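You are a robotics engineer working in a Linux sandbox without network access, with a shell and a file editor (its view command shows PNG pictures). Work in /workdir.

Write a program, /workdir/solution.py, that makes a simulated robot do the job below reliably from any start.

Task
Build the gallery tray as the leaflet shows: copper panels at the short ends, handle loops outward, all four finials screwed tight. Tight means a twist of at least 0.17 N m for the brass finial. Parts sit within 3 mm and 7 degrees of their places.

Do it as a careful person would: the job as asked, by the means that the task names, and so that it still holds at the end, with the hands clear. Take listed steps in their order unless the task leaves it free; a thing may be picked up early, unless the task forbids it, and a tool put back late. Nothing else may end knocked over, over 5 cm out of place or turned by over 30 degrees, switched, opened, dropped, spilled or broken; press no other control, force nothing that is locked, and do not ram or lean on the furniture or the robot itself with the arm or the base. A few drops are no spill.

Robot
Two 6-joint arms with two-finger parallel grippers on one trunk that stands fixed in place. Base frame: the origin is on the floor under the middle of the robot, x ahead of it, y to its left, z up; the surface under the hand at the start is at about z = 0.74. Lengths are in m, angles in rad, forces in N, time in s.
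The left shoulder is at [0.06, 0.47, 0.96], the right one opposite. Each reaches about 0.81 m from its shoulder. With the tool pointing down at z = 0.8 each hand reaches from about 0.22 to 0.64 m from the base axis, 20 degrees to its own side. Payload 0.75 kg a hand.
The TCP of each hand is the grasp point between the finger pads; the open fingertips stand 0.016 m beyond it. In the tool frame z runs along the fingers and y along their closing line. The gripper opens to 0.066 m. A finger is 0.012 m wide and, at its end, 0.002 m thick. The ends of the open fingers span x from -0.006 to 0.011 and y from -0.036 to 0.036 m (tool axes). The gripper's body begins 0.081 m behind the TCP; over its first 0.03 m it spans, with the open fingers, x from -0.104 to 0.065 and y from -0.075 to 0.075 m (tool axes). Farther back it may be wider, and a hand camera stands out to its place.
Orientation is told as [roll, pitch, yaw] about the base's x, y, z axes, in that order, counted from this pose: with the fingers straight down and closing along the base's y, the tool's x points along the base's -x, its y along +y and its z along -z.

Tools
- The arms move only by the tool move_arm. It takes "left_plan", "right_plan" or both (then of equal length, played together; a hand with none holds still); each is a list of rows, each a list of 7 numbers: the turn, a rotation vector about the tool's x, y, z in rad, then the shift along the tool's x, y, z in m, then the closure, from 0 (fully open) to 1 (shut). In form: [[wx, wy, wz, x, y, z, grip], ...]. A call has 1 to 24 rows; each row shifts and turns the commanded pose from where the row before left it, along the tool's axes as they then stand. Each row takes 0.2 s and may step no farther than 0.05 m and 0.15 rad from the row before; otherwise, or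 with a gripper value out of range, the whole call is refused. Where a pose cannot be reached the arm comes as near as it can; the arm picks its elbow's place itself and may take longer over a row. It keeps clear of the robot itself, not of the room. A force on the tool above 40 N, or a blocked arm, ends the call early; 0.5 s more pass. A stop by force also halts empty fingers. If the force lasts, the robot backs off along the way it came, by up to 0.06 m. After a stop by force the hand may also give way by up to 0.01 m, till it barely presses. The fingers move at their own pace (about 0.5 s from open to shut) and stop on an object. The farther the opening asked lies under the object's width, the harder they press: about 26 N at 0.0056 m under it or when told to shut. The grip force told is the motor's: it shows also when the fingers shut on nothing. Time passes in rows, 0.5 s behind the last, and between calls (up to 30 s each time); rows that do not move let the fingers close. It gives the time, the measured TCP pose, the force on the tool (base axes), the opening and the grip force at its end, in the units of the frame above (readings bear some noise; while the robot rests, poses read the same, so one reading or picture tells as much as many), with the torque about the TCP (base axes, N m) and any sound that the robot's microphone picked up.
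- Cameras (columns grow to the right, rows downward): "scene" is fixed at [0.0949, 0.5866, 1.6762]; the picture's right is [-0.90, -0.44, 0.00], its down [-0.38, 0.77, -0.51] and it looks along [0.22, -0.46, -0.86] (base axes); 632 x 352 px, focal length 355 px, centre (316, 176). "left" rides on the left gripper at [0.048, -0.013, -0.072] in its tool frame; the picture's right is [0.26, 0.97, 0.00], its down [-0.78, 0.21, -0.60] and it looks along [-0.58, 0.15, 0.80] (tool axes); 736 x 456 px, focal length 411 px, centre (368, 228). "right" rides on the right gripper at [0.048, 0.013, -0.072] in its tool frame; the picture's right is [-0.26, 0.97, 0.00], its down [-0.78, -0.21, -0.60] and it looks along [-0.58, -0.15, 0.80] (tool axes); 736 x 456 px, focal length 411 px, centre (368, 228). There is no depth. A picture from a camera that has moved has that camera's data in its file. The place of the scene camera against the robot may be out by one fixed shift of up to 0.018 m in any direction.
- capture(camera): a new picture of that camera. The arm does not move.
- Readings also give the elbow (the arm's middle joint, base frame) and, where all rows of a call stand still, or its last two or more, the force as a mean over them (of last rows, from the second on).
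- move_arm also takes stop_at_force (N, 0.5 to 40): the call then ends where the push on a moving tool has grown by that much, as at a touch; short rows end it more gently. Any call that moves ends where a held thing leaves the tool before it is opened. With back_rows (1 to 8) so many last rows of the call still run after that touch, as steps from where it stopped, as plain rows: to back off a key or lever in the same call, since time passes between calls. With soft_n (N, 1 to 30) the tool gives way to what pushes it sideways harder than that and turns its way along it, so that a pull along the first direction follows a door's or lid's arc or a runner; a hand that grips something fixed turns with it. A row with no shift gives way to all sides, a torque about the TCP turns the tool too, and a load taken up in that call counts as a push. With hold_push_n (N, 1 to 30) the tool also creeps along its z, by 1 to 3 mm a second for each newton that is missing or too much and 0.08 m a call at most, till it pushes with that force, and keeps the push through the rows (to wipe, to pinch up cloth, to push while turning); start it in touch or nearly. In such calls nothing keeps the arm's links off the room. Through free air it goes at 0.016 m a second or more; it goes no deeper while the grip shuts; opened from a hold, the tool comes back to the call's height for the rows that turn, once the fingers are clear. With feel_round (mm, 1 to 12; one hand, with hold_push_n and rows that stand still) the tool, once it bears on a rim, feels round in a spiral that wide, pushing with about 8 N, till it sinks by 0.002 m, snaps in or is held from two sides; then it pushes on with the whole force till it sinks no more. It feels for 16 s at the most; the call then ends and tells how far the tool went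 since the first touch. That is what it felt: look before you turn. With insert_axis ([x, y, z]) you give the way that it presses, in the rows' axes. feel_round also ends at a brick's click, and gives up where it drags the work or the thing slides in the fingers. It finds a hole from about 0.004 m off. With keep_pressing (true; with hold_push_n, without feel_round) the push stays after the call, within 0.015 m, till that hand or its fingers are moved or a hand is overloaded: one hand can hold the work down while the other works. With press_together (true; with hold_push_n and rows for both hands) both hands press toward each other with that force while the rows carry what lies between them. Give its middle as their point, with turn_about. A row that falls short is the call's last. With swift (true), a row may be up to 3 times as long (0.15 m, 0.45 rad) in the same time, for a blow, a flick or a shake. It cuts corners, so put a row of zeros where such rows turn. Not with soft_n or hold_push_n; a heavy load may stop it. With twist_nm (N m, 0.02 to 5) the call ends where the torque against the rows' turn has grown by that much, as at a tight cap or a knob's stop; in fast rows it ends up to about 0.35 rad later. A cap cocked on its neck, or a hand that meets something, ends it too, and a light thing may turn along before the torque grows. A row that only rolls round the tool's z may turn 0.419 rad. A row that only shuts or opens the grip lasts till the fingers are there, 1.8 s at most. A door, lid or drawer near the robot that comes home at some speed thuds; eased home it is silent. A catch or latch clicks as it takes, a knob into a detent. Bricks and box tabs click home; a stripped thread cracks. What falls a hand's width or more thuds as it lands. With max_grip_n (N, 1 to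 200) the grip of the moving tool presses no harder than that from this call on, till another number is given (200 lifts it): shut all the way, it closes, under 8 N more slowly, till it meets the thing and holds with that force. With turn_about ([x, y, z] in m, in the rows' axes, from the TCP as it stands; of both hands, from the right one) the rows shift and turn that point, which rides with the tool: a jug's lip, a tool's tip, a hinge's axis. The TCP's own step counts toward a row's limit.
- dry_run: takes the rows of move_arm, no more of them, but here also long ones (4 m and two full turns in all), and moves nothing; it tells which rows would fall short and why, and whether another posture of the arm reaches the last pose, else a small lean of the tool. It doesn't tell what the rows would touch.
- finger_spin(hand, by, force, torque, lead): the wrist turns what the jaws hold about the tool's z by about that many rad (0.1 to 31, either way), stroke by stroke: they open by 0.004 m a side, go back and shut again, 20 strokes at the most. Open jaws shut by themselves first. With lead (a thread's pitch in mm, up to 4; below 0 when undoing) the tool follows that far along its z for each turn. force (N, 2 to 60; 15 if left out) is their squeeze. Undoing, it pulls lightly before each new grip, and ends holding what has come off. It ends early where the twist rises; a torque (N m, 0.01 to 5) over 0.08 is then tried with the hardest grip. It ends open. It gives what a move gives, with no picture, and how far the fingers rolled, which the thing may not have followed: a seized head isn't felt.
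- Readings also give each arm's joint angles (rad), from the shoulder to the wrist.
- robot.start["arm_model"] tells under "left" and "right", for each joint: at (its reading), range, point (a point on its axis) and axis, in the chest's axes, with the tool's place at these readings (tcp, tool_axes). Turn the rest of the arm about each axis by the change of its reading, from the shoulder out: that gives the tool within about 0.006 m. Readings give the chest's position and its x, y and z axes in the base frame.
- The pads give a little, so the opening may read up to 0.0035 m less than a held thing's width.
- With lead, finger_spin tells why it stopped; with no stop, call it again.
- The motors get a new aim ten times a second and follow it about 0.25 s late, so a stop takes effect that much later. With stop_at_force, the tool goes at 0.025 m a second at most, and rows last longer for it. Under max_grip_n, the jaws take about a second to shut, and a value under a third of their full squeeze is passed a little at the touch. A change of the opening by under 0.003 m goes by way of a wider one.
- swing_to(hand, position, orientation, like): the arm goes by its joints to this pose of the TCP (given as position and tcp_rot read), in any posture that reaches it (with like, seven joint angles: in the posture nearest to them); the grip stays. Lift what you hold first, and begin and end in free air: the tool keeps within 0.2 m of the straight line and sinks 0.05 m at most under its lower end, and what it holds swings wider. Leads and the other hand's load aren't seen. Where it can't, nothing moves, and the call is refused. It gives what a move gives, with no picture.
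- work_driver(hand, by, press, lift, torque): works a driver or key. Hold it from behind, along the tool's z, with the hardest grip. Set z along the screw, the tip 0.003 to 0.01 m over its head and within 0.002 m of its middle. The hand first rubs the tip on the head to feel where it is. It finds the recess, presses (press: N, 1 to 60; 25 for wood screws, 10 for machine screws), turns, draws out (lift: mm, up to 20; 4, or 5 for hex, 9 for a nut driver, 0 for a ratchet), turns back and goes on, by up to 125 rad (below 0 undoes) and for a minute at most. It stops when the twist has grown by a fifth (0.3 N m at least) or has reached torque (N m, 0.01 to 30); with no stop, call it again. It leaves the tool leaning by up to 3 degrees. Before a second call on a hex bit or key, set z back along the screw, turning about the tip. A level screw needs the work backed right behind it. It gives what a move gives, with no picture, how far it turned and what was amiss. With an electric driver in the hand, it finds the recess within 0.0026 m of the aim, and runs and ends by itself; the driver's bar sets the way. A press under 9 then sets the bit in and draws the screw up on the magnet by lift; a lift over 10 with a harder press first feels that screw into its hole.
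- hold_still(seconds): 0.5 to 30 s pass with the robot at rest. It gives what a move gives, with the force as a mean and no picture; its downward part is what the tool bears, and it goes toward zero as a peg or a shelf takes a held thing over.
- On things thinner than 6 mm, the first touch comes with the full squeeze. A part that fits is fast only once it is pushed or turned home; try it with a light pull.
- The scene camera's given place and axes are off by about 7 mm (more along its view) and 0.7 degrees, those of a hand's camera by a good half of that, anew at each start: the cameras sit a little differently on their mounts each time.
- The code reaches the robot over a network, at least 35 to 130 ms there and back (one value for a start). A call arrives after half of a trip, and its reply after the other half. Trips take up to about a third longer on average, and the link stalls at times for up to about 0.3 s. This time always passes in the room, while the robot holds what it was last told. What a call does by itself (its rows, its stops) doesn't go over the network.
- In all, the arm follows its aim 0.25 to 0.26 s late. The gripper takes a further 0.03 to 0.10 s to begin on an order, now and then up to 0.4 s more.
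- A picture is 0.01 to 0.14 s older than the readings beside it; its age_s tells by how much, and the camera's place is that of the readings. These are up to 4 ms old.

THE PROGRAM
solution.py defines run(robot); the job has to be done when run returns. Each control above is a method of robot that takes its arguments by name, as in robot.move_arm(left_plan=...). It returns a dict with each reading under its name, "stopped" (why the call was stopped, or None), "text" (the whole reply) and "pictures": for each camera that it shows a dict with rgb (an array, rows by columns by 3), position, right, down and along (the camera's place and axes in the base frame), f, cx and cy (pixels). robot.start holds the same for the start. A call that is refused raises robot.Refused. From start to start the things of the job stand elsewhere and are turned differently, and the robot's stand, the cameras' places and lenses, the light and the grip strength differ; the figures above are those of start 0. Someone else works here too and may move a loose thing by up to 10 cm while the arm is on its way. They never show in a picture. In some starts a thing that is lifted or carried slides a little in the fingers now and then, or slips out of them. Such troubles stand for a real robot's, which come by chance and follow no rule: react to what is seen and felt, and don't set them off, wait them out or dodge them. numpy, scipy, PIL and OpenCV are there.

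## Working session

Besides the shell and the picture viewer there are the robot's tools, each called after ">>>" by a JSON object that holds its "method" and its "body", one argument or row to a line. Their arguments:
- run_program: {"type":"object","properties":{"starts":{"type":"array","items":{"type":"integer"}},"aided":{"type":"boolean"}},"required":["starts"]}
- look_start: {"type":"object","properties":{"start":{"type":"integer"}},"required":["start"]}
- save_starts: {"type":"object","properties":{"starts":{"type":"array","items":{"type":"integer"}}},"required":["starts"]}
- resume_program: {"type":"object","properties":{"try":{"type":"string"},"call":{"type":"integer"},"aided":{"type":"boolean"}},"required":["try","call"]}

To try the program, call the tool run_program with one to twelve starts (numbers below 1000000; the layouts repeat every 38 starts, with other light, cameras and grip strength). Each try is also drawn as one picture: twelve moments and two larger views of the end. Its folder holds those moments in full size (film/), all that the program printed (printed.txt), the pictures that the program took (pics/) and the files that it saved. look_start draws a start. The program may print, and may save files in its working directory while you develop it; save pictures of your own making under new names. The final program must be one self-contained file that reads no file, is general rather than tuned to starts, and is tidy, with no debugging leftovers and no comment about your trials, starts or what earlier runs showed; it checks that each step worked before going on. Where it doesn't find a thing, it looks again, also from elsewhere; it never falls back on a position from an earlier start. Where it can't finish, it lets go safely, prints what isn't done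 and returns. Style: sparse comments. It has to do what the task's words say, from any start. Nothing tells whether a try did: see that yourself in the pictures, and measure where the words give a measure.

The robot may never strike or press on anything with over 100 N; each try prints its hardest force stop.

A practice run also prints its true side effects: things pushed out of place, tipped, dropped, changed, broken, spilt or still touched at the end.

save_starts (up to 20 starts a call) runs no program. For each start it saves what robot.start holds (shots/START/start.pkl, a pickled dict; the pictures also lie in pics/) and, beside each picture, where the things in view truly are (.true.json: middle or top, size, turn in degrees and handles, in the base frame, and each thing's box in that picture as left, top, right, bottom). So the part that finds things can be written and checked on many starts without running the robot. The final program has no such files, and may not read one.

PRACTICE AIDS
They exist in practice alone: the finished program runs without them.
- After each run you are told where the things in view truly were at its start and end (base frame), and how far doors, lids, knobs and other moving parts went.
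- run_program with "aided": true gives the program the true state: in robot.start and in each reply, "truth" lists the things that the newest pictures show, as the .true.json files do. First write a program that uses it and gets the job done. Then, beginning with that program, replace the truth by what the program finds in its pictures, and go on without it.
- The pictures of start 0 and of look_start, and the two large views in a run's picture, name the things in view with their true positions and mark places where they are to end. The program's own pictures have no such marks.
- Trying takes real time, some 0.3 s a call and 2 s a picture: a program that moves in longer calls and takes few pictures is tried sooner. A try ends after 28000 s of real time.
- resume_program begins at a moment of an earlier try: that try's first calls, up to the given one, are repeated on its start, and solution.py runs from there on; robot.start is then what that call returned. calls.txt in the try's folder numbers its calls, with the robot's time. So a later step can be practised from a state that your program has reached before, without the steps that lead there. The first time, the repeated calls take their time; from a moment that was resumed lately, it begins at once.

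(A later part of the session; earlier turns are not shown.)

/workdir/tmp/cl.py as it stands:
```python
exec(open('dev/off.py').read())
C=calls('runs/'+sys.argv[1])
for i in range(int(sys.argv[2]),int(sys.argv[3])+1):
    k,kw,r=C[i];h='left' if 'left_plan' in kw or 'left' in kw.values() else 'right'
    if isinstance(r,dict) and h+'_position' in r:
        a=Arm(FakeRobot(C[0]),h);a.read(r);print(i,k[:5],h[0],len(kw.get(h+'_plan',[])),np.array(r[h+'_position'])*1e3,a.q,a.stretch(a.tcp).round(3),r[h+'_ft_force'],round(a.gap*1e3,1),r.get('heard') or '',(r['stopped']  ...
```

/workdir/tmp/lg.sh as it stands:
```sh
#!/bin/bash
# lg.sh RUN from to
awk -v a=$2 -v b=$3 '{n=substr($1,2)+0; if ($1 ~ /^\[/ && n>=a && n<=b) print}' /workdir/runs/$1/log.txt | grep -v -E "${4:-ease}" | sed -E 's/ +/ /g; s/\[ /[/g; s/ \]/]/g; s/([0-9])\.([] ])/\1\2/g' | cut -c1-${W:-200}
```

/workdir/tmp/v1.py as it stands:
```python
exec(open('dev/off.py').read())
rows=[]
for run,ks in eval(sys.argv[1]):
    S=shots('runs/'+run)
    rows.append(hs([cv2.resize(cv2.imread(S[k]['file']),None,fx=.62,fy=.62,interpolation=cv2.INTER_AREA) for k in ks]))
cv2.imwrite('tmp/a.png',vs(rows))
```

View /workdir/tmp/a.png

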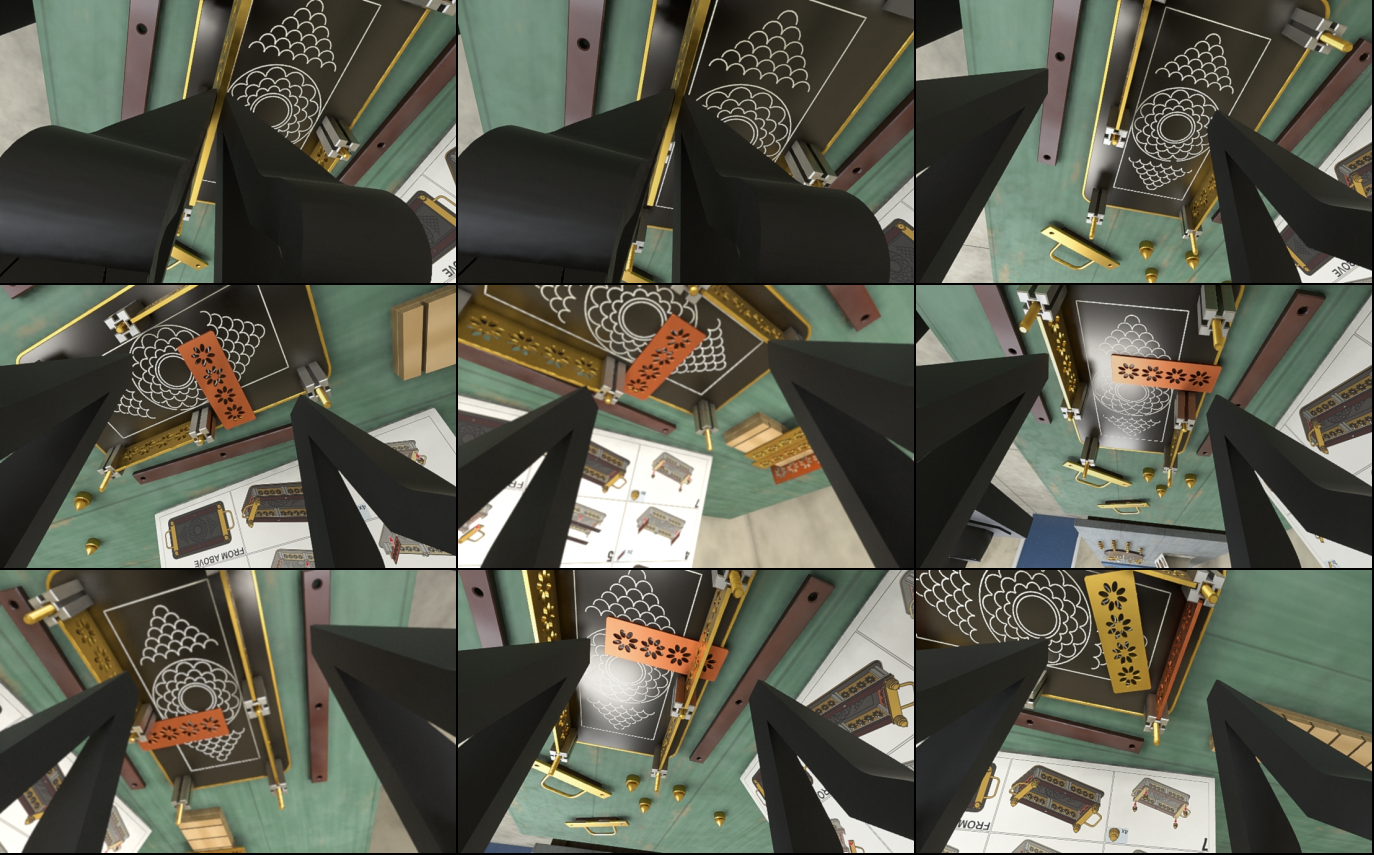

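```bash
cd /workdir && cat src/45_scene.py
```

```text
# ---------------------------------------------------------------- what stands where

def spot(x, y, z, yaw=0):
    return flat(x * MM, y * MM, z * MM, yaw * DEG)


# The places in the tray's frame, in the leaflet's order.
SLOTS = {POST: [spot(x, y, 0) for x, y in STUDS],
         BRASS: [spot(x, y, 0) for x in (-62.5, 62.5) for y in (-62.5, 62.5)],
         COPPER: [spot(x, 0, 0, 90) for x in (-125, 125)],
         RAIL: [spot(0, y, 40) for y in (-62.5, 62.5)],
         HANDLE: [spot(125 * s, 0, 40, -90 * s) for s in (1, -1)],
         FINIAL: [spot(x, y, 53) for x, y in STUDS if x]}
IN_RACK = shift(z=TABLE + 0.012)
LYING = pose(rot_x(PI / 2), (0, 0, 0.0015))
RESTS = {POST: [shift(), pose(rot_y(PI / 2), (0, 0, 0.01))], BRASS: [shift(), LYING], COPPER: [shift(), LYING],
         RAIL: [shift()],
         HANDLE: [shift(), pose(rot_x(171 * DEG), (0, 0, 0.0147)), pose(rot_x(PI / 2), (0, 0, 0.012))],
         FINIAL: [shift(), pose(rot_y(PI / 2), (0, 0, 0.012)), pose(rot_y(118 * DEG), (0, 0, 0.016))]}
PLATFORM = [box(300, 700, 0, 836, -120), box(100, 100, 0, 870, 65, 470), box(100, 100, 0, 870, 65, -470)]
PLATFORM_LIP = box(300, 700, 776, 836, -120)
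TRAY_RIM = [side for s in (1, -1) for side in (box(147, 3, -10, 0, y=83 * s), box(3, 84, -10, 0, x=146 * s))]
TABLE_TOP = box(1000, 1000, 0, TABLE / MM)


def leaflet_box(T, width=210):
    return T @ pose(rot_y(30 * DEG)) @ shift(0.1, 0, 0.15), np.array([100, width, 150]) * MM


def find_leaflet(pics, tray):
    """The middle of the leaflet's lower edge: behind it the pictures show paper, before it none."""
    cell, half, middle = 0.005, np.array([0.2, 0.55]), tray[:2, 3] + [0.3, 0]
    paper, seen = (sum(pic.from_above((pic.clear & (pic.colours["paper"] | all_)).astype(np.float32),
                                      shift(*middle, TABLE), half, cell) for pic in pics) for all_ in (False, True))
    share = (paper - 0.4 * seen) / (seen + 0.3)
    cells, found = grid(range(-260, 261, 5), range(-260, 261, 5), [0])[:, [1, 0, 2]], []
    for yaw in np.arange(-40, 41, 2) * DEG:
        x, y, _ = (cells @ rot_z(yaw)).T.reshape(3, 105, 105)
        stamp = (np.abs(x) < 0.025) * (np.abs(y) < 0.245) * np.where((x > 0) & (np.abs(y) < 0.21), 1.0, -1.0)
        _, score, _, where = cv2.minMaxLoc(cv2.filter2D(share, -1, stamp, borderType=cv2.BORDER_CONSTANT))
        T = flat(*(middle - half + np.array(where) * cell), TABLE, yaw)
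        found.append((score / np.abs(stamp).sum() - 0.1 * abs(yaw), T))
    score, T = max(found, key=first)
    return T if score > 0.17 else None


def clearance(points, radii, boxes):
    """The smallest gap between some balls and some boxes, up to 3 cm."""
    if not boxes:
        return 0.03
    middle = (points.max(0) + points.min(0)) / 2
    local, half = in_boxes(middle[None], boxes)
    extent = (norm(points - middle, axis=1) + radii).max()
    near = norm(np.maximum(np.abs(local) - half, 0), axis=2)[:, 0] < extent + 0.03
    if not near.any():
        return 0.03
    local, half = in_boxes(points, list(itertools.compress(boxes, near)))
    return min(0.03, (norm(np.maximum(np.abs(local) - half, 0), axis=2) - radii).min())


def support(pics, things):
    """How well all pictures agree that these things, each a shape and a pose, are there."""
    scores, weights = np.zeros(len(things)), np.full(len(things), 0.3)
    for pic, (i, (shape, T)) in itertools.product(pics, enumerate(things)):
        marks = shape.marks_at(T)
        seen = pic.shows(apply(T, marks)).mean() ** 2 * min(1, 0.3 / apart(pic.camera, T)) ** 2
        if seen > 0.1:
            colour = colour_scores(pic, T[None], shape, marks)[0]
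            scores[i] += seen * colour * (colour + edge_scores(pic, T[None], shape.sharp_edges, 1.5)[0])
            weights[i] += seen
    return scores / weights


class Part:
    def __init__(self, shape, T):
        self.shape, self.pose, self.slot, self.tight = shape, T, None, False

    @property
    def middle(self):
        return apply(self.pose, self.shape.middle)


def solids(parts):
    return [b for part in parts for b in part.shape.solid(part.pose)]


class Scene:
    def __init__(self, tray):
        self.tray, self.parts, self.rack, self.leads = tray, [], [], []
        self.footing = apply(tray, TRAY.corners)
        self.leaflet = leaflet_box(shift(tray[0, 3] + 0.18, 0, TABLE), 700)

    def boxes(self, *without):
        parts = solids(part for part in self.parts if part not in without)
        return [self.leaflet] + self.rack + parts + (TRAY not in without) * TRAY.solid(self.tray)

    def screens(self):
        return PLATFORM[1:] + [PLATFORM_LIP, self.leaflet]

    def loose(self, *shapes):
        return [part for part in self.parts if part.shape in shapes and part.slot is None]

    def missing(self, shape):
        return len(SLOTS[shape]) - sum(part.shape is shape for part in self.parts)

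    def short_of(self, shape):
        return self.missing(shape) and not self.loose(shape)

    def lose(self, part):
        """Strikes off a part; where it was is a lead for the search."""
        if part in self.parts:
            self.parts.remove(part)
            self.leads.append(part.middle)

    def open_slots(self, shape):
        return [S for S in SLOTS[shape] if not any(part.slot is S for part in self.parts)]

    def slack_finials(self):
        return [part for part in self.parts if part.shape is FINIAL and part.slot is not None and not part.tight]

    def work_left(self, shape):
        return len(self.open_slots(shape)) + len(self.slack_finials()) * (shape is FINIAL)

    def seat_of(self, shape, T):
        """The open slot that a part at T sits in, if any. A finial may still stand on top of its thread."""
        for S, turn in itertools.product(self.open_slots(shape), shape.alike):
            off = inv(self.tray @ S) @ T @ turn
            miss = apply(off, shape.middle) - shape.middle
            if shape is FINIAL:
                miss[2] -= np.clip(miss[2], 0, 0.008)
            if norm(miss) < 0.0035 and angle(off, np.eye(3)) < (0.4 if shape is FINIAL else 0.003 / shape.half[0]):
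                return S
        return None

    def neighbours(self, part, T, reach):
        """The other loose parts that are within reach of the part at T."""
        outline = apply(T, part.shape.edges[:, :3])
        return [other for other in self.loose(*SLOTS)
                if other is not part and clearance(outline, 0, solids([other])) < reach]

    def over_tray(self, points):
        return (np.abs(apply(inv(self.tray), points)[..., :2]) < TRAY.half[:2]).all(-1)

    def on_table(self, points):
        """Whether the points lie among the places where things have stood."""
        hull = cv2.convexHull((self.footing[:, :2] / MM).astype(np.float32))
        return all(cv2.pointPolygonTest(hull, (p[:2] / MM).tolist(), True) > -10 for p in points)

    def riders(self):
        return [part for part in self.parts if self.over_tray(part.middle)]

    def anchored(self, T):
        """A function that gives the pose T; if that is over the tray, it moves along with it."""
        seat, on_tray = inv(self.tray) @ T, self.over_tray(T[:3, 3])
        return lambda: self.tray @ seat if on_tray else T

    def move_tray(self, T):
        for part in self.riders():
            part.pose = T @ inv(self.tray) @ part.pose
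        self.tray = T

    def gather(self, pics, sightings):
        """Adds the missing parts from sightings (shape, fit), the best borne out first."""
        things = [(shape, fit.pose) for shape, fit in sightings]
        scores = support(pics, things) + [fit.match * fit.seen / 2 for _, fit in sightings]
        for score, (shape, T) in sorted(zip(scores, things), key=first, reverse=True):
            inside = apply(T, np.vstack([shape.marks, shape.edges[::4, :3]]))
            if score > 0.7 and self.missing(shape) and clearance(inside, 0, solids(self.parts)) > 0.001:
                self.parts.append(Part(shape, T))
                self.footing = np.vstack([self.footing, apply(T, shape.corners)])
                self.parts[-1].score = score  # DEV

    def sight(self, pic, shape):
        """The parts of a shape that a picture shows laid out ready."""
        def allowed(middles):
            return ~self.over_tray(middles) & ~pic.hidden(middles, [self.leaflet])

        rest = IN_RACK if shape in PANELS else shift(z=TABLE)
        return [(shape, fit) for fit in detect(pic, shape, self.hint(pic, shape) > 0.45, rest, self.boxes(), allowed)]

    def rests(self, shape):
        """For each side that a part can rest on, its poses on the table, the tray, the rack and what is built."""
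        tops = {POST: 0.04, RAIL: 0.049, HANDLE: 0.053}
        built = {FLOOR + tops.get(part.shape, 0) for part in self.parts if part.slot is not None}
        on_rack = [0.012 if shape in PANELS and T[2, 2] > 0.9 else 0.022 for T in RESTS[shape]]
        return [[shift(z=TABLE + z) @ T for z in (0, rack, *built | {0, FLOOR})]
                for T, rack in zip(RESTS[shape], on_rack)]

    def hint(self, pic, shape):
        """1 where the picture shows the shape's colour and nothing known explains it, 0.4 where it cannot tell."""
        fittings = TRAY.solid(self.tray)[1:] + [(self.tray @ B, half) for B, half in TRAY_RIM]
        known = [self.leaflet] + fittings * (shape.colour == "brass")
        alike = solids(part for part in self.parts if part.shape.colour == shape.colour)
        unsure = pic.covered(known + alike) | ~pic.clear
        blocked = unsure | pic.covered(solids(self.parts))
        shown = 1 - 0.5 * pic.colours["glare"] * (shape.colour != "steel")
        return np.where(pic.patches(shape.colour) & ~unsure, shown, 0.4 * blocked).astype(np.float32)

    def can_rest(self, shape, T):
        """Whether a part at T would touch something without being inside it."""
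        boxes, outline = self.boxes() + [TABLE_TOP], apply(T, np.vstack([shape.corners, shape.edges[:, :3]]))
        core, twins = apply(T, [shape.middle * Z]), solids(part for part in self.parts if part.shape is shape)
        free = clearance(core + 0.003 * Z, 0, boxes) > 0.0015 and clearance(core, 0, twins) > 0
        return self.seat_of(shape, T) is not None or free and clearance(outline, 0, boxes) < 0.01

    def best_guess(self, shape, pics):
        """The best fit to the pictures of a part that is not yet known, however it lies; or None."""
        hints = {pic: self.hint(pic, shape) for pic in pics}
        if shape is HANDLE:  # its underside is wooden
            hints = {pic: np.maximum(hints[pic], self.hint(pic, RAIL)) for pic in pics}
        fits = [find_tumbled(shape, rests, leaning, hints, self.boxes() + [PLATFORM_LIP])
                for rests in self.rests(shape) for leaning in (False, True) if pics]
        fits = [fit for fit in fits if fit and self.can_rest(shape, fit.pose)]
        return max(fits, key=lambda fit: fit.worth, default=None)

    def recover(self, shape, T):
        """Adds a part that has turned up at T."""
        part = Part(shape, T)
        part.slot = self.seat_of(shape, T)
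        if part.slot is not None:
            part.pose = self.tray @ part.slot
        self.parts.append(part)

    def find_rack(self):
        poses = [part.pose for part in self.loose(*PANELS)]
        for T in poses[:1]:
            x, y, _ = apply(inv(T), [P[:3, 3] for P in poses]).T / MM
            B, half = box(36, np.ptp(y) / 2 + 20, -12, 10, x.mean(), y.mean())
            self.rack = [(T @ B, half)]
```

```bash
cd /workdir && cat src/50_plan.py
```

```text
# ---------------------------------------------------------------- planning

TRAVEL_HEIGHT = TABLE + 0.105
DETOUR = 3.0


@cache
def hand_balls(side, *gaps):
    """Balls that fill the hand at these openings, in the tool frame: centres and radii."""
    finger = [(x, 15.5, z, 12) for x in (-2, 12) for z in (-38, -52, -66)]
    for u, v in itertools.product(np.linspace(0, 1, 10) ** 1.3, np.linspace(0, 1, 5)):
        tip, root = np.array([8 - 9.5 * v, 1, 15.7, 1.1]), np.array([8 - 33 * v, 11.5 + 3 * v, -29 - 11 * v, 9.5])
        finger.append(tip + u * (root - tip))
    body = [(x, y, -87, 16) for x in (-26, -10, 6) for y in np.linspace(-62, 62, 7)]
    body += [(x, 0, -118, 27) for x in (-95, -65, -35)] + [(0, 0, z, 45) for z in (-140, -190)]
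    body += [(53, -15 * side, -80, 12), (40, -15 * side, -100, 12)]
    fingers = [(np.array(finger) + [0, gap / 2 / MM, 0, 0]) * [1, s, 1, 1] for s in (1, -1) for gap in gaps]
    balls = np.vstack(fingers + [body]) * MM
    return balls[:, :3], balls[:, 3]


class Grasp:
    """A hold across the y of a frame in the part: at x along it, with the fingertips down to the height tip.

    A hold with a leeway only serves to pass the part to the other hand, which takes it that far aside.
    """

    def __init__(self, width, spare, tip, x, tilt, frame, cost=0, leeway=0):
        c, s = np.cos(tilt * DEG), abs(np.sin(tilt * DEG))
        pads = tool(np.array([x, 0, tip + 5.25 * s + 4 * c]) * MM, 0, tilt * DEG)
        self.pose = frame @ pads @ shift(-0.00325 * min(1, 0.4 + 3 * s), 0, -0.0125)
        self.width, self.opening, self.leeway = width * MM, (width + 2 * spare) * MM, leeway
        self.x, self.tilt, self.cost = round(x * frame[0, 0]), tilt * frame[0, 0], cost + (x / 40) ** 2 / 2

    def passes_to(self, other):
        return abs(self.x - other.x) >= self.leeway > other.leeway and other.x * other.tilt <= 0


def grasps(width, spare, tip, offsets, tilts, frames=(np.eye(4),), **options):
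    """Grasps at all these offsets and tilts, and their mirror images."""
    ways = {(s * x, s * tilt) for x in offsets for tilt in tilts for s in (1, -1)}
    return [Grasp(width, spare, tip, x, tilt, frame, **options) for frame in frames for x, tilt in sorted(ways)]


PANEL_FACE, POST_FACE = (pose(rot_x(PI / 2), (0, *shape.half[1:])) for shape in (BRASS, POST))
EITHER_WAY = flat(0, 0, 0, 0), flat(0, 0, 0, PI)
GRASPS = {POST: grasps(20, 8, 20, [0], (0, 10, 20, 30, 38, 45)),
          BRASS: grasps(3, 9, 19, range(-30, 31, 15), (0, 10, 20, 30, 38, 45)),
          RAIL: grasps(22, 7, 1.5, range(-100, 101, 20), (0, 15, 30, 45)),
          HANDLE: grasps(24, 6, 4, (-15, 0, 15), (0, 10, 20, 30, 40), EITHER_WAY),
          FINIAL: grasps(23, 7, 3.5, [0], (0, 15, 30, 45, 55))}
# For parts that have toppled or lie in a tight spot.
RARE_GRASPS = {POST: grasps(20, 8, 20, [0], (55, 70, 90)) + grasps(20, 4, 29, (-7, 0, 7), (0, 20, 45, 65, 90), cost=1)
               + grasps(40, 5, 5, [0], (0, 30), [POST_FACE], cost=1),
               BRASS: grasps(3, 4, 31, range(-48, 49, 16), (0, 20, 40), cost=1)
               + grasps(39, 5, 0, (-20, -35), (0, 15, 30), [PANEL_FACE], leeway=50, cost=1)
               + grasps(39, 7, -6, (-20, -35), (0, 15, 30), [PANEL_FACE], leeway=50),
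               RAIL: grasps(22, 3, 3, range(-100, 101, 25), (0, 30), cost=1),
               HANDLE: grasps(24, 3, 7, range(-50, 51, 25), (0, 30), cost=1)
               + grasps(23, 6, 1, (15, 35), range(-30, 31, 15), [S @ upside_down(9) for S in EITHER_WAY], leeway=30),
               FINIAL: grasps(23, 3, 3.5, [0], (0, 20, 45, 70, 90, 115), cost=1)}
GRASPS[COPPER], RARE_GRASPS[COPPER] = GRASPS[BRASS], RARE_GRASPS[BRASS]


def hover(T, drop=0.02):
    """The pose over T at which a thing that hangs down by drop passes over everything."""
    return shift(z=max(0.02, TRAVEL_HEIGHT + drop - T[2, 3])) @ T


def roofed(points, radii, boxes):
    """Whether a box hangs over some balls, so that they cannot go straight up."""
    above = [(T, half) for T, half in boxes if T[2, 3] - np.abs(T[2, :3]) @ half > points[:, 2].min() + 0.02]
    return any(clearance(points + z * Z, radii, above) < 0.001 for z in (0.015, 0.03, 0.045, 0.06, 0.07))


def pose_cost(arm, T, gaps, boxes, margin=0):
    """How awkward a pose of the hand is; infinite if it is out of reach or too close to something."""
    if not arm.reaches(T, margin / 2):
        return np.inf
    (centres, radii), q = hand_balls(arm.side, *gaps), arm.motors(T)
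    balls, radii = apply(T, centres) + 0.003 * Z, radii + margin  # lifted, as the fingertips may touch down
    room = clearance(balls, radii, boxes)
    if min(room, (balls[:, 2] - radii).min() - TABLE) < 0.002:
        return np.inf
    own = clearance(apply(forward(arm.shoulder, q), centres), radii, PLATFORM)
    if min(own, clearance(balls, radii - 0.01, PLATFORM)) < 0.002 or roofed(balls, radii, boxes):
        return np.inf
    cramped = sum(max(0, 1 - gap / 0.01) ** 2 for gap in (room, own))
    strain = max(0, (arm.stretch(T) - 0.55) / 0.03) ** 2 + max(0, (q[1] - 1.14) / 0.04) ** 2
    failures = sum(apart(T, S) < 0.02 and angle(T, S) < 0.25 for S in arm.setbacks)
    return 3 * cramped + strain + 0.3 * q[3] ** 2 + (q[5] / 3) ** 4 + 0.05 / q[4] ** 2 + 2 * DETOUR * failures


def free_cost(arm, T, boxes):
    return pose_cost(arm, T, [OPEN], boxes, 0.01)


def edge_risk(T):
    """The cost of setting a part down near the table's rear edge."""
    return 40 * max(0, 0.31 - T[0, 3])


def clear_way(arm, A, B, boxes):
    """Poses from A to B that keep the hand and its load well off the boxes."""
    centres, radii = hand_balls(arm.side, OPEN)
    if arm.part:
        load = apply(arm.hold, np.vstack([arm.part.shape.corners, arm.part.shape.edges[::4, :3]]))
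        centres, radii = np.vstack([centres, load]), np.r_[radii, np.zeros(len(load))]
    middle = arm.true_pose((arm.motors(A) + arm.motors(B)) / 2)
    middle[2, 3] = max(A[2, 3], B[2, 3])
    detours = [([], 0, 0), *itertools.product([[middle]], (0, 0.15, 0.3), (0.03, 0.08)),
               *itertools.product([[A], [B], [A, B]], (0.15, 0.3), [0.02])]
    ways = []
    for poses, inward, up in detours:
        vias = [shift(*inward * (arm.shoulder - P[:3, 3])[:2], up) @ P for P in poses]
        if all(map(arm.reaches, vias)):
            way = [P for leg in zip([A, *vias], [*vias, B]) for P in arm.arc(*leg)]
            risk = sum(max(0, 1 - clearance(apply(P, centres), radii, boxes) / 0.02) ** 4 for P in way[:-1])
            ways.append((risk + 0.003 * len(way), way))
            if risk < 0.003:
                break
    return min(ways, key=first)[1]


def view_of(arms, point, scene, distance=0.28, size=0.02, near=None, avoid=()):
    """An arm and a pose from which its camera looks down on the square round a point; or None.

    The hand is turned like near if that is given, and looks from another side than in the pictures to avoid.
    """
    options, best, boxes = [], (np.inf, None), scene.boxes()
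    for arm, turn, tilt, farther in itertools.product(arms, range(-150, 151, 30), range(-30, 41, 10), (0, 0.06)):
        heading = np.arctan2(*(point - arm.shoulder)[1::-1]) if near is None else yaw_of(near) + PI
        T = view_pose(arm, point, distance + farther, heading + turn * DEG, tilt * DEG, row=130)
        alike = sum(max(0, 0.7 - apart(T @ arm.eye, pic.camera) / distance) for pic in avoid)
        options.append((abs(tilt) / 10 + abs(turn) / 40 + 20 * farther + 10 * alike, arm, T))
    for cost, arm, T in sorted(options, key=first):
        if cost < best[0] and T[2, 3] > TRAVEL_HEIGHT + 0.02:
            hidden = View(arm, arm.motors(T)).hidden(point + size * SQUARE, scene.screens())
            best = min(best, (cost + free_cost(arm, T, boxes) + 12 * hidden.mean(), (arm, T)), key=first)
    return best[1]


def meeting(giver, taker, grasp, boxes):
    """The giver's pose for a hand-over, and the like pose of the part in which the taker gets it."""
    shape, tilts, options = giver.part.shape, range(-45, 46, 15), [(np.inf, None, None)]
    ways = ([0], [45], tilts) if shape in PANELS else ((0.05, 0.11, 0.17), range(45, 91, 15), range(-180, 180, 15))
    for S, tilt, up, roll, turn in itertools.product(shape.alike, tilts, *ways):
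        T = tool((0.34 + up / 2, 0, 0.92 + up), roll=-giver.side * roll * DEG)
        T = T @ pose(rot_y(tilt * DEG) @ rot_z(turn * DEG))
        P = T @ giver.hold @ S
        if S[0, 0] > 0 and (P @ grasp.pose)[2, 2] < 0.15:
            taking = sum(free_cost(taker, P @ shift(z=z) @ grasp.pose, boxes) for z in (0, 0.1)) / 2
            effort = (tilt ** 2 + min(abs(turn), 45) ** 2) / 2000 + 8 * up
            options.append((free_cost(giver, T, boxes) + taking + effort, T, S))
    cost, T, S = min(options, key=first)
    if cost == np.inf:
        raise Failed("the hands cannot meet")
    return T, S


class Place:
    """A pose for a part, with the cost of each arm and grasp there, and the cost of going on from there."""

    def __init__(self, T, costs, slot=None, onward=0):
        self.pose, self.costs, self.turns, self.slot, self.onward = T, costs.min(2), costs.argmin(2), slot, onward


Move = namedtuple("Move", "cost part arm grasp turn place slot")
Slide = namedtuple("Slide", "cost part arm touch step")


class Planner:
    """Finds the ways in which some grasps get parts of one shape to their slots."""

    def __init__(self, scene, arms, shape, rare=False):
        self.scene, self.arms, self.shape, self.rare = scene, arms, shape, rare
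        self.grasps = GRASPS[shape] + RARE_GRASPS[shape] * rare
        self.swaps = np.array([[DETOUR if a.passes_to(b) else np.inf for b in self.grasps] for a in self.grasps])
        self.no_way = np.full((len(arms), len(self.grasps), len(shape.alike)), np.inf)

    def place(self, T, boxes, slot=None, onward=0):
        shape, costs = self.shape, self.no_way.copy()
        low = shape.heights(T)[0]
        if slot is None and roofed(apply(T, shape.edges[:, :3]), 0, boxes):
            return Place(T, costs)
        for (j, grasp), (k, S) in itertools.product(enumerate(self.grasps), enumerate(shape.alike)):
            H = T @ S @ grasp.pose
            if H[2, 2] > -0.55 or abs(H[2, 1]) > 0.8 or slot is not None and shape is FINIAL and grasp.tilt:
                continue
            tilt = np.arccos(min(1, -H[2, 2])) / DEG
            cost = grasp.cost + (tilt / 35) ** 2 / 2 + (tilt / 32) ** 4 * (slot is not None and shape is POST)
            for i, arm in enumerate(self.arms):
                if arm.reaches(hover(H, H[2, 3] - low)):
                    costs[i, j, k] = cost + pose_cost(arm, H, (grasp.width, grasp.opening), boxes)
        return Place(T, costs, slot, onward)

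    def source(self, part):
        for i, arm in enumerate(self.arms):
            if arm.part is part:
                costs, j = self.no_way.copy(), self.grasps.index(arm.grasp)
                costs[i, j], costs[1 - i, :, 0] = np.inf if arm.grasp.leeway else 0, self.swaps[j]
                return Place(part.pose, costs)
        return self.place(part.pose, self.scene.boxes(part))

    def move(self, part, source, targets):
        total = source.costs + [target.costs + target.onward for target in targets]
        n, i, j = np.unravel_index(total.argmin(), total.shape)
        target, alike = targets[n], self.shape.alike
        return Move(total.min(), part, self.arms[i], self.grasps[j], alike[source.turns[i, j]],
                    self.scene.anchored(target.pose @ alike[target.turns[i, j]]), target.slot)

    def free_poses(self, part, rest, turns, count):
        """Poses in which a part can be set down to be taken anew, the handiest for both arms first."""
        scene, shape = self.scene, self.shape
        spots = [(norm(p[:2] - [0.33, 0]) + RANDOM.uniform(0, 0.12), p, turn)
                 for p in grid(range(220, 621, 15), range(-300, 301, 30), [0]) for turn in turns]
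        found, boxes = [], scene.boxes(part) + PLATFORM
        for cost, p, turn in sorted(spots, key=first):
            raised = scene.over_tray(p) and shape not in PANELS
            T = flat(*p[:2], TABLE + FLOOR * raised, yaw_of(scene.tray) + turn * DEG) @ rest
            room = clearance(apply(shift(z=0.02 * raised) @ T, shape.edges[::3, :3]), 0, boxes)
            corners = apply(T, shape.corners)
            if room > 0.008 and (scene.over_tray(corners).all() if raised else scene.on_table(corners)):
                found.append((cost - 3 * room, T))
                if len(found) > 5 * count:
                    break
        return [T for _, T in sorted(found, key=first)[:count]]

    def halfway_poses(self, part):
        """Each with what a stop there costs."""
        scene, shape = self.scene, self.shape
        if shape in PANELS:
            grooves = [scene.tray @ S for S in [spot(0, 0, 0, 90)] + scene.open_slots(shape)]
            on_edge = self.free_poses(part, shift(), range(0, 180, 30), 8) if self.rare else []
            return ([(T, DETOUR) for T in grooves if not scene.neighbours(part, T, 0.01)]
                    + [(T, 2 * DETOUR + edge_risk(T)) for T in on_edge])
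        turns = {FINIAL: [0], POST: (0, 30, 60), RAIL: (0, 15, -15), HANDLE: range(0, 360, 30)}[shape]
        poses = self.free_poses(part, shift(), turns, 40)
        if abs(part.pose[2, 2]) < 0.9:
            poses += [T for rest in RESTS[shape][1:2] for T in self.free_poses(part, rest, range(0, 360, 30), 30)]
        return [(T, DETOUR + edge_risk(T)) for T in poses]

    def route(self, part, source, goal):
        """The first move on the best way to the goal, with stops and a hand-over where they help."""
        boxes = self.scene.boxes(part)
        stops = [(self.place(T, boxes, onward=np.inf), cost) for T, cost in self.halfway_poses(part)]
        places = [goal] + [stop for stop, _ in stops]
        for _ in range(3):
            onward = np.min([place.costs + place.onward for place in places], 0)
            for stop, cost in stops:
                stop.onward = cost + (stop.costs + onward).min()
        in_the_air = Place(part.pose, (onward[::-1, None] + self.swaps).min(2, keepdims=True))
        return self.move(part, source, places + [in_the_air])

    def move_aside(self, part):
        """The move that gets a part out of another's way."""
        scene = self.scene
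        stops = [self.place(T, scene.boxes(part), onward=cost + 1.5 * DETOUR) for T, cost in self.halfway_poses(part)
                 if apart(T, part.pose) > 0.08 and scene.seat_of(self.shape, T) is None]
        return self.move(part, self.source(part), stops + [Place(part.pose, self.no_way)])

    def touch_cost(self, arm, T, boxes):
        return pose_cost(arm, T, [0], boxes) if arm.reaches(hover(T)) else np.inf

    def best_draw(self, rail, goal):
        """The slide, with the fingertips in one of its holes, that makes a rail handiest."""
        scene, boxes = self.scene, self.scene.boxes(rail)
        touches = [(arm, hole, tool(rail.middle + rail.pose[:3, 0] * hole + RAIL.half[2] * Z, yaw * DEG, tilt * DEG)
                    @ shift(*-FINGER[0][0])) for arm, hole, yaw, tilt in
                   itertools.product(self.arms, (-0.125, 0, 0.125), range(0, 360, 15), (25, 35, 45))]
        touches = [(arm, hole, T) for arm, hole, T in touches if self.touch_cost(arm, T, boxes) < np.inf]
        outline, best = apply(rail.pose, RAIL.edges[::4, :3]), Slide(np.inf, rail, None, None, None)
        for step in grid(range(-90, 91, 15), range(-120, 121, 40), [0]):
            if step.any() and scene.on_table(apply(rail.pose, RAIL.corners * 0.7) + step) and all(
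                    clearance(outline + u * step, 0, boxes) > 0.013 * u for u in (0.25, 0.5, 0.75, 1)):
                drawn = self.place(shift(*step) @ rail.pose, boxes)
                cost = self.move(rail, drawn, [goal]).cost + DETOUR + 10 * norm(step)
                along, across, _ = step @ rail.pose[:3, :3]
                for arm, hole, T in touches:
                    if cost < best.cost and (not hole or along * np.sign(hole) > 4 * abs(across)):
                        effort = sum(self.touch_cost(arm, P, boxes) for P in (T, shift(*step) @ T))
                        effort += 0.5 * T[:3, 2] @ step / norm(step)
                        touch = inv(rail.pose) @ shift(z=-0.007) @ T
                        best = min(best, Slide(cost + effort, rail, arm, touch, step), key=first)
        return best

    def best_push(self, part):
        """The push with the shut fingertips that best gets a part out of a tight spot."""
        scene, boxes, best = self.scene, self.scene.boxes(part), Slide(np.inf, part, None, None, None)
        outline = apply(part.pose, self.shape.sharp_edges[:, :3])
        for heading in np.arange(0, 2 * PI, PI / 8) + yaw_of(level_frame(self.shape, part.pose)):
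            step, (along, across, up) = rot_z(heading) @ X * 0.04, ((outline - part.middle) @ rot_z(heading)).T
            rear = outline[np.argmin(along + np.abs(across) + 0.3 * np.abs(up))]
            rear = np.r_[rear[:2], min(rear[2], outline[:, 2].max() - 0.002)]
            room = sum(min(0.01, clearance(outline + 0.004 * Z + u * step, 0, boxes + PLATFORM))
                       for u in (0.3, 0.5, 0.8))
            after = self.place(shift(*0.8 * step) @ part.pose, boxes).costs.min()
            cost = min(after, 12) + 400 * (0.03 - room) + 20 * (not scene.on_table([part.middle + step]))
            for arm, turn, tilt, (back, low) in itertools.product(self.arms, range(0, 360, 45), range(-50, 51, 25),
                                                                  ((0.2, -0.0015), (0.3, -0.0015), (0.2, 0.004))):
                if cost < best.cost:
                    T = tool(rear - back * step + low * Z, heading + turn * DEG, tilt * DEG) @ shift(-0.003, 0, -0.0165)
                    effort = self.touch_cost(arm, T, scene.boxes()) + self.touch_cost(arm, shift(*step) @ T, boxes)
                    effort += 500 * max(0, low) + abs(tilt) / 60 + RANDOM.random()
                    best = min(best, Slide(cost + effort, part, arm, inv(part.pose) @ T, step), key=first)
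        return best

    def next_move(self, parts, slots):
        """The best move for one of these parts: straight to a slot if that is easy, or else on the way there."""
        scene = self.scene
        sources = [self.source(part) for part in parts]
        goals = [self.place(scene.tray @ S, scene.boxes() if parts[1:] else scene.boxes(*parts), S) for S in slots]
        moves = [[self.move(part, source, [goal]) for goal in goals] for part, source in zip(parts, sources)]
        pairs = zip(*linear_sum_assignment([[min(move.cost, 100) for move in row] for row in moves]))
        # Panels change hands in open slots, so the hardest goes first; other parts make room for each other.
        for i, j in sorted(pairs, key=lambda pair: moves[pair[0]][pair[1]].cost, reverse=self.shape in PANELS):
            best, part = moves[i][j], parts[i]
            if best.cost > DETOUR and sources[i].costs.min() < np.inf:
                best = self.route(part, sources[i], goals[j])
            if self.shape is RAIL and best.cost > 2 * DETOUR and all(arm.part is None for arm in self.arms):
                best = min(best, self.best_draw(part, goals[j]), key=first)
            if best.cost < np.inf:
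                break
        return best, slots[j]
```

```bash
cd /workdir && for r in 1221 1233; do echo == $r; bash tmp/lg.sh 036_start$r 0 5000 | grep -n -m1 "brought another"; done; bash tmp/lg.sh 036_start1221 0 5000 | grep -B22 -A24 -m1 "brought another" | cut -c1-170
```

```text
== 1221
217:[493 795s p133] TROUBLE the brass panel has to be brought another way 
== 1233
322:[681 1094s p201] TROUBLE the copper panel has to be brought another way 
[453 734s p126] load 0.71 [0 -0 0 0 0 0.4]
[453 734s p126] tray 264 0.854 [0.2 -0 0.5 0 0.3 0.4] [0.9 1 1 0.1 0.1 0.2]
[456 737s p127] load 0.69 [0 -0 0 0 0 0]
[456 737s p127] tray 230 0.92 [0.1 -0.1 -0.2 0.2 -0.1 0.6] [0.9 1 1.1 0.1 0.1 0.1]
[458 743s p127] thread 40 -11.2 [-0.5 0.5] [1 -1.8 0.2]
[459 744s p127] sink 24 23.5 [0.2 -0.1] [1 -0.7 -0.4]
[460 745s p127] sink 11 10.6 [0.7 -0.5] [0.1 -1.1 0.1]
[461 747s p127] sink -2 -0.0155 [0.5 -0.4] [0.2 0.8 7.4]
[461 747s p127] seated -0.0155 [0.5 -0.5] [0.2 0.8 7.4]
[465 752s p128] tray 718 0.814 [0.5 -0.7 1.3 -0.1 -0.1 0.7] [0.8 0.7 0.5 0.1 0.1 0.1]
[465 752s p128] part 86 0.956 0.945 [-0 -0 4.9 0.4 0.4 -0]
[465 752s p128] MOVE brass panel 6.57 left [495.6 200.7 741.4] [483.9 185.1 741.4] t0 x20 w39/49 EDGE
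[467 756s p129] part 95 0.969 0.94 [-0 -0.2 0 -0.7 -0.1 -0.2]
[472 761s p130] part 73 0.961 0.928 [0 0 -0 0 -0.1 0.1]
[474 764s p130] at grasp [1.5 -0.9 -0.9 -0.1 -0.1 1.1] [-5.4 3.7 6.7]
[475 765s p130] gap 38.5 [-1.6 1 2.9 0.4 -0.2 -1.1]
[475 765s p130] MOVE brass panel 5.4 right [495 201.1 741.6] [545.5 -59.9 750.6] t20 x-30 w3/21 
[478 771s p131] load 54 54 0.871 [0.4 0.5 1.1 -0.1 -0 -0.4] 6.82
[485 781s p131] gap 2.2 [1.9 2.9 3 0.4 -0.4 -1.1]
[490 792s p132] load 0.261 [-0 -180 0 2.6 -0 7.5]
[490 792s p132] tray 399 0.801 [-0.2 0.1 0.4 0.2 -0.1 -0] [0.9 0.8 0.9 0.2 0.1 0.2]
[493 795s p133] load 0.315 [-0 -540 -0 6.7 0 20.5]
[493 795s p133] TROUBLE the brass panel has to be brought another way 
[493 795s p133] MOVE brass panel 6.24 right [545.6 -59.6 769.5] [481.2 1 750] t20 x-30 w3/21 RELAY
[496 802s p134] load 0.492 [0 -60 0 0.7 0 2.8]
[496 802s p134] tray 181 0.614 [0.3 -0.6 -2.7 1.3 -0.9 1] [0.9 0.9 0.6 0.1 0 0.2]
[501 810s p135] load 0.486 [-0 -120 -0 1.8 0 3.3]
[501 810s p135] TROUBLE the brass panel has to be brought another way 
[501 810s p135] MOVE brass panel 8.46 right [546.3 -58.5 770.5] [355 90 740] t20 x-30 w3/21 RELAY
[504 817s p136] load 0.475 [-0 -360 -0 4.3 0 13.2]
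[504 817s p136] tray 295 0.81 [0.1 0.8 -0.5 -1.2 0.7 -0.2] [0.9 0.8 1.3 0.2 0.2 0.2]
[506 820s p136] TROUBLE the right arm fell short 
[506 820s p136] MOVE brass panel 8.4 right [545.5 -59.7 769.4] [545.5 -59.8 749.9] t20 x-30 w3/21 
[508 824s p136] TROUBLE the right arm fell short 
[508 824s p136] MOVE brass panel 8.52 right [545.5 -59.7 769.4] [370 30 740] t20 x-30 w3/21 RELAY
[510 828s p136] TROUBLE the right arm fell short 
[510 828s p136] MOVE brass panel 8.65 right [545.5 -59.7 769.4] [370 60 740] t20 x-30 w3/21 RELAY
[512 831s p136] TROUBLE the right arm fell short 
[512 831s p136] MOVE brass panel 8.66 right [545.5 -59.7 769.4] [370 -30 740] t20 x-30 w3/21 RELAY
[514 834s p136] TROUBLE the right arm fell short 
[514 834s p136] MOVE brass panel 8.82 right [545.5 -59.7 769.4] [355 60 740] t20 x-30 w3/21 RELAY
[516 838s p136] TROUBLE the right arm fell short 
[516 838s p136] MOVE brass panel 8.86 right [545.5 -59.7 769.4] [370 0 740] t20 x-30 w3/21 RELAY
[518 842s p136] TROUBLE the right arm fell short 
[518 842s p136] MOVE brass panel 12.3 right [545.5 -59.7 769.4] [481.3 1 749.9] t20 x-30 w3/21 RELAY
[520 845s p136] reply move_arm {'right hand out of reach, approached as far as the arm can': 'row 3 (row 3: joint 2, 5 at its end (1 is at the shoulder); short by 0.002 m
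[521 845s p137] load 0.465 [0 -0 -0 0 0 -0]
```

```bash
cd /workdir && export OMP_NUM_THREADS=1 && python3 tmp/cl.py 036_start1221 484 512 | cut -c1-260; python3 tmp/v1.py "[('036_start1221',[131,132,133]),('036_start1221',[134,135,136])]"; bash tmp/lg.sh 036_start1233 660 695 | cut -c1-160
```

```text
484 move_ r 5 [290.3 -18.6 936.9] [0.98 0.22 1.91 0.82 0.42 0.59] 0.397 [-0.8, -2.3, 0.5] 30.0  
485 move_ r 1 [291.7 -17.5 937.6] [0.98 0.22 1.91 0.82 0.42 0.59] 0.398 [-1.8, -2.8, 0.8] 2.2  
486 move_ l 1 [343.    3.  922.5] [-0.78  0.52  1.5  -0.96  0.98 -0.43] 0.481 [1.8, -1.7, -0.7] 50.5  
487 move_ l 8 [363.3  55.7 977.5] [-0.66  0.39  1.54 -0.91  1.12 -0.45] 0.475 [2.8, -1.7, -0.8] 50.5  
488 move_ l 13 [319.5 479.6 952.6] [ 0.05 -0.25  2.21 -0.02  1.19  0.03] 0.325 [3.1, 0.0, 0.3] 50.5  
489 move_ r 17 [548.5 -85.8 881.5] [ 0.58  0.95  0.67  0.28  1.32 -1.08] 0.589 [-5.6, -4.4, 0.3] 2.2  
491 move_ r 4 [546.  -80.1 840.7] [ 0.64  1.17  0.35  0.12  1.5  -0.98] 0.604 [-3.7, -2.8, 0.2] 2.2  
492 move_ r 1 [545.7 -81.6 820.3] [ 0.64  1.19  0.38  0.11  1.47 -0.99] 0.603 [6.2, 4.6, -0.2] 2.2  
494 move_ r 5 [530.1 -93.7 889.4] [ 0.64  0.93  0.66  0.12  1.43 -1.  ] 0.59 [6.9, 5.3, -0.2] 2.2  
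495 move_ r 16 [407.2 -45.6 853.8] [0.8  1.19 0.3  0.24 1.92 0.81] 0.605 [0.8, -0.3, 0.2] 2.2  
497 move_ r 3 [402.3 -51.9 886.3] [0.8  0.98 0.59 0.23 1.79 0.78] 0.594 [5.0, 5.3, -1.4] 2.2  
498 move_ r 1 [405.1 -53.1 856.4] [0.78 1.17 0.35 0.28 1.93 0.81] 0.604 [-0.7, -2.1, 3.1] 2.3  
499 move_ r 9 [408.2 -44.1 844.4] [0.79 1.23 0.25 0.28 1.93 0.81] 0.606 [0.0, 0.1, -0.3] 2.2  
500 move_ r 8 [409.5 -42.5 843.6] [0.79 1.24 0.23 0.28 1.93 0.81] 0.606 [0.1, -1.3, -0.1] 2.2  
502 move_ r 5 [395.6 -59.  865.7] [0.79 1.01 0.62 0.27 1.8  0.77] 0.592 [6.1, 6.1, 0.8] 2.2  
503 move_ r 14 [308.5 -24.4 850.1] [ 1.16  1.23  0.3  -0.3   2.11 -0.55] 0.605 [0.9, 3.7, 0.7] 2.2  
505 move_ r 3 [303.9 -32.  870.5] [ 1.16  1.04  0.58 -0.28  1.98 -0.51] 0.595 [3.9, 7.2, 0.0] 2.2  
506 move_ r 4 [319.8 -37.5 880.3] [ 1.19  1.22  0.27 -0.52  2.19 -0.66] 0.606 [-0.2, -1.1, 0.6] 2.2  
507 swing r 0 [320.  -37.4 880.6] [ 1.19  1.22  0.27 -0.52  2.18 -0.66] 0.606 [0.3, -0.9, 0.1] 2.2  
508 move_ r 6 [ 469.4 -164.2  904.6] [ 0.86  1.19  0.31 -0.75  2.15 -1.  ] 0.605 [-1.5, -2.7, 0.2] 2.2  
509 swing r 0 [ 470.2 -163.6  909.4] [ 0.86  1.2   0.28 -0.75  2.17 -1.01] 0.605 [-1.8, -2.4, 0.0] 2.2  
510 move_ r 5 [346.1 -50.8 883.5] [ 1.15  1.23  0.25 -0.57  2.18 -0.72] 0.606 [-0.1, 0.3, 0.0] 2.2  
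511 swing r 0 [346.  -50.7 883.1] [ 1.15  1.23  0.24 -0.57  2.19 -0.72] 0.606 [0.1, 0.1, 0.7] 2.2  
512 move_ r 2 [339.6 -46.4 880.9] [ 1.16  1.24  0.23 -0.56  2.19 -0.71] 0.606 [1.5, 0.6, 0.6] 2.2  
[660 1058s p198] part 68 0.944 0.619 [0.3 -1.6 0.2 -0.4 0 -0.1]
[662 1061s p198] at grasp [-3.4 -1.2 0.3 -0.3 -0.6 3.7] [-0.6 -0.6 2]
[663 1063s p198] gap 38.7 [0.2 0.9 0.6 0.1 0.4 -4.4]
[663 1063s p198] MOVE copper panel 3.34 right [454.2 362.2 753.4] [356.3 -12.7 750.1] t0 x-30 w3/21 
[666 1072s p199] load 41 52 0.929 [-4.7 19.4 -0.1 0.2 0.1 1.4] 6.44
[673 1081s p199] gap 2.4 [-0.7 5.5 -6.3 1.4 -0.7 -1]
[678 1091s p200] load 0.279 [-0 -120 0 4.2 0 1]
[678 1091s p200] tray 258 0.872 [-0.1 -0.1 1.2 0 0 0.1] [1 0.9 1.2 0.1 0.2 0.2]
[681 1094s p201] load 0.265 [0 -540 -0 6.1 0 21]
[681 1094s p201] TROUBLE the copper panel has to be brought another way 
[681 1094s p201] MOVE copper panel 0.703 right [356.2 -12.7 769.6] [356.2 -12.7 750.1] t0 x-30 w3/21 
[685 1103s p202] load 0.3 [0 -540 -0 6.4 0 29]
[685 1103s p202] tray 193 0.751 [-0.1 -0.2 -0.9 -0.1 0.3 0.3] [1 0.9 0.8 0.1 0.1 0.2]
[689 1108s p203] load 0.246 [-0 75 -0 -3 -0 -3.2]
[689 1108s p203] tray 2 0.4 [0 -0 -0.1 -0 -0 0] [1 1 11.9 2.3 1.9 0.5]
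[691 1113s p203] thread 40 -3.28 [-1.5 4.7] [-3.2 -5.2 15.5]
[695 1117s p204] load 0.254 [-0 60 0 -2.9 -0 9.9]
[695 1117s p204] tray 54 0.491 [0.1 0.4 -5.4 -0.3 1.7 -0.4] [1 1 2.6 0.1 0.4 0.3]
```

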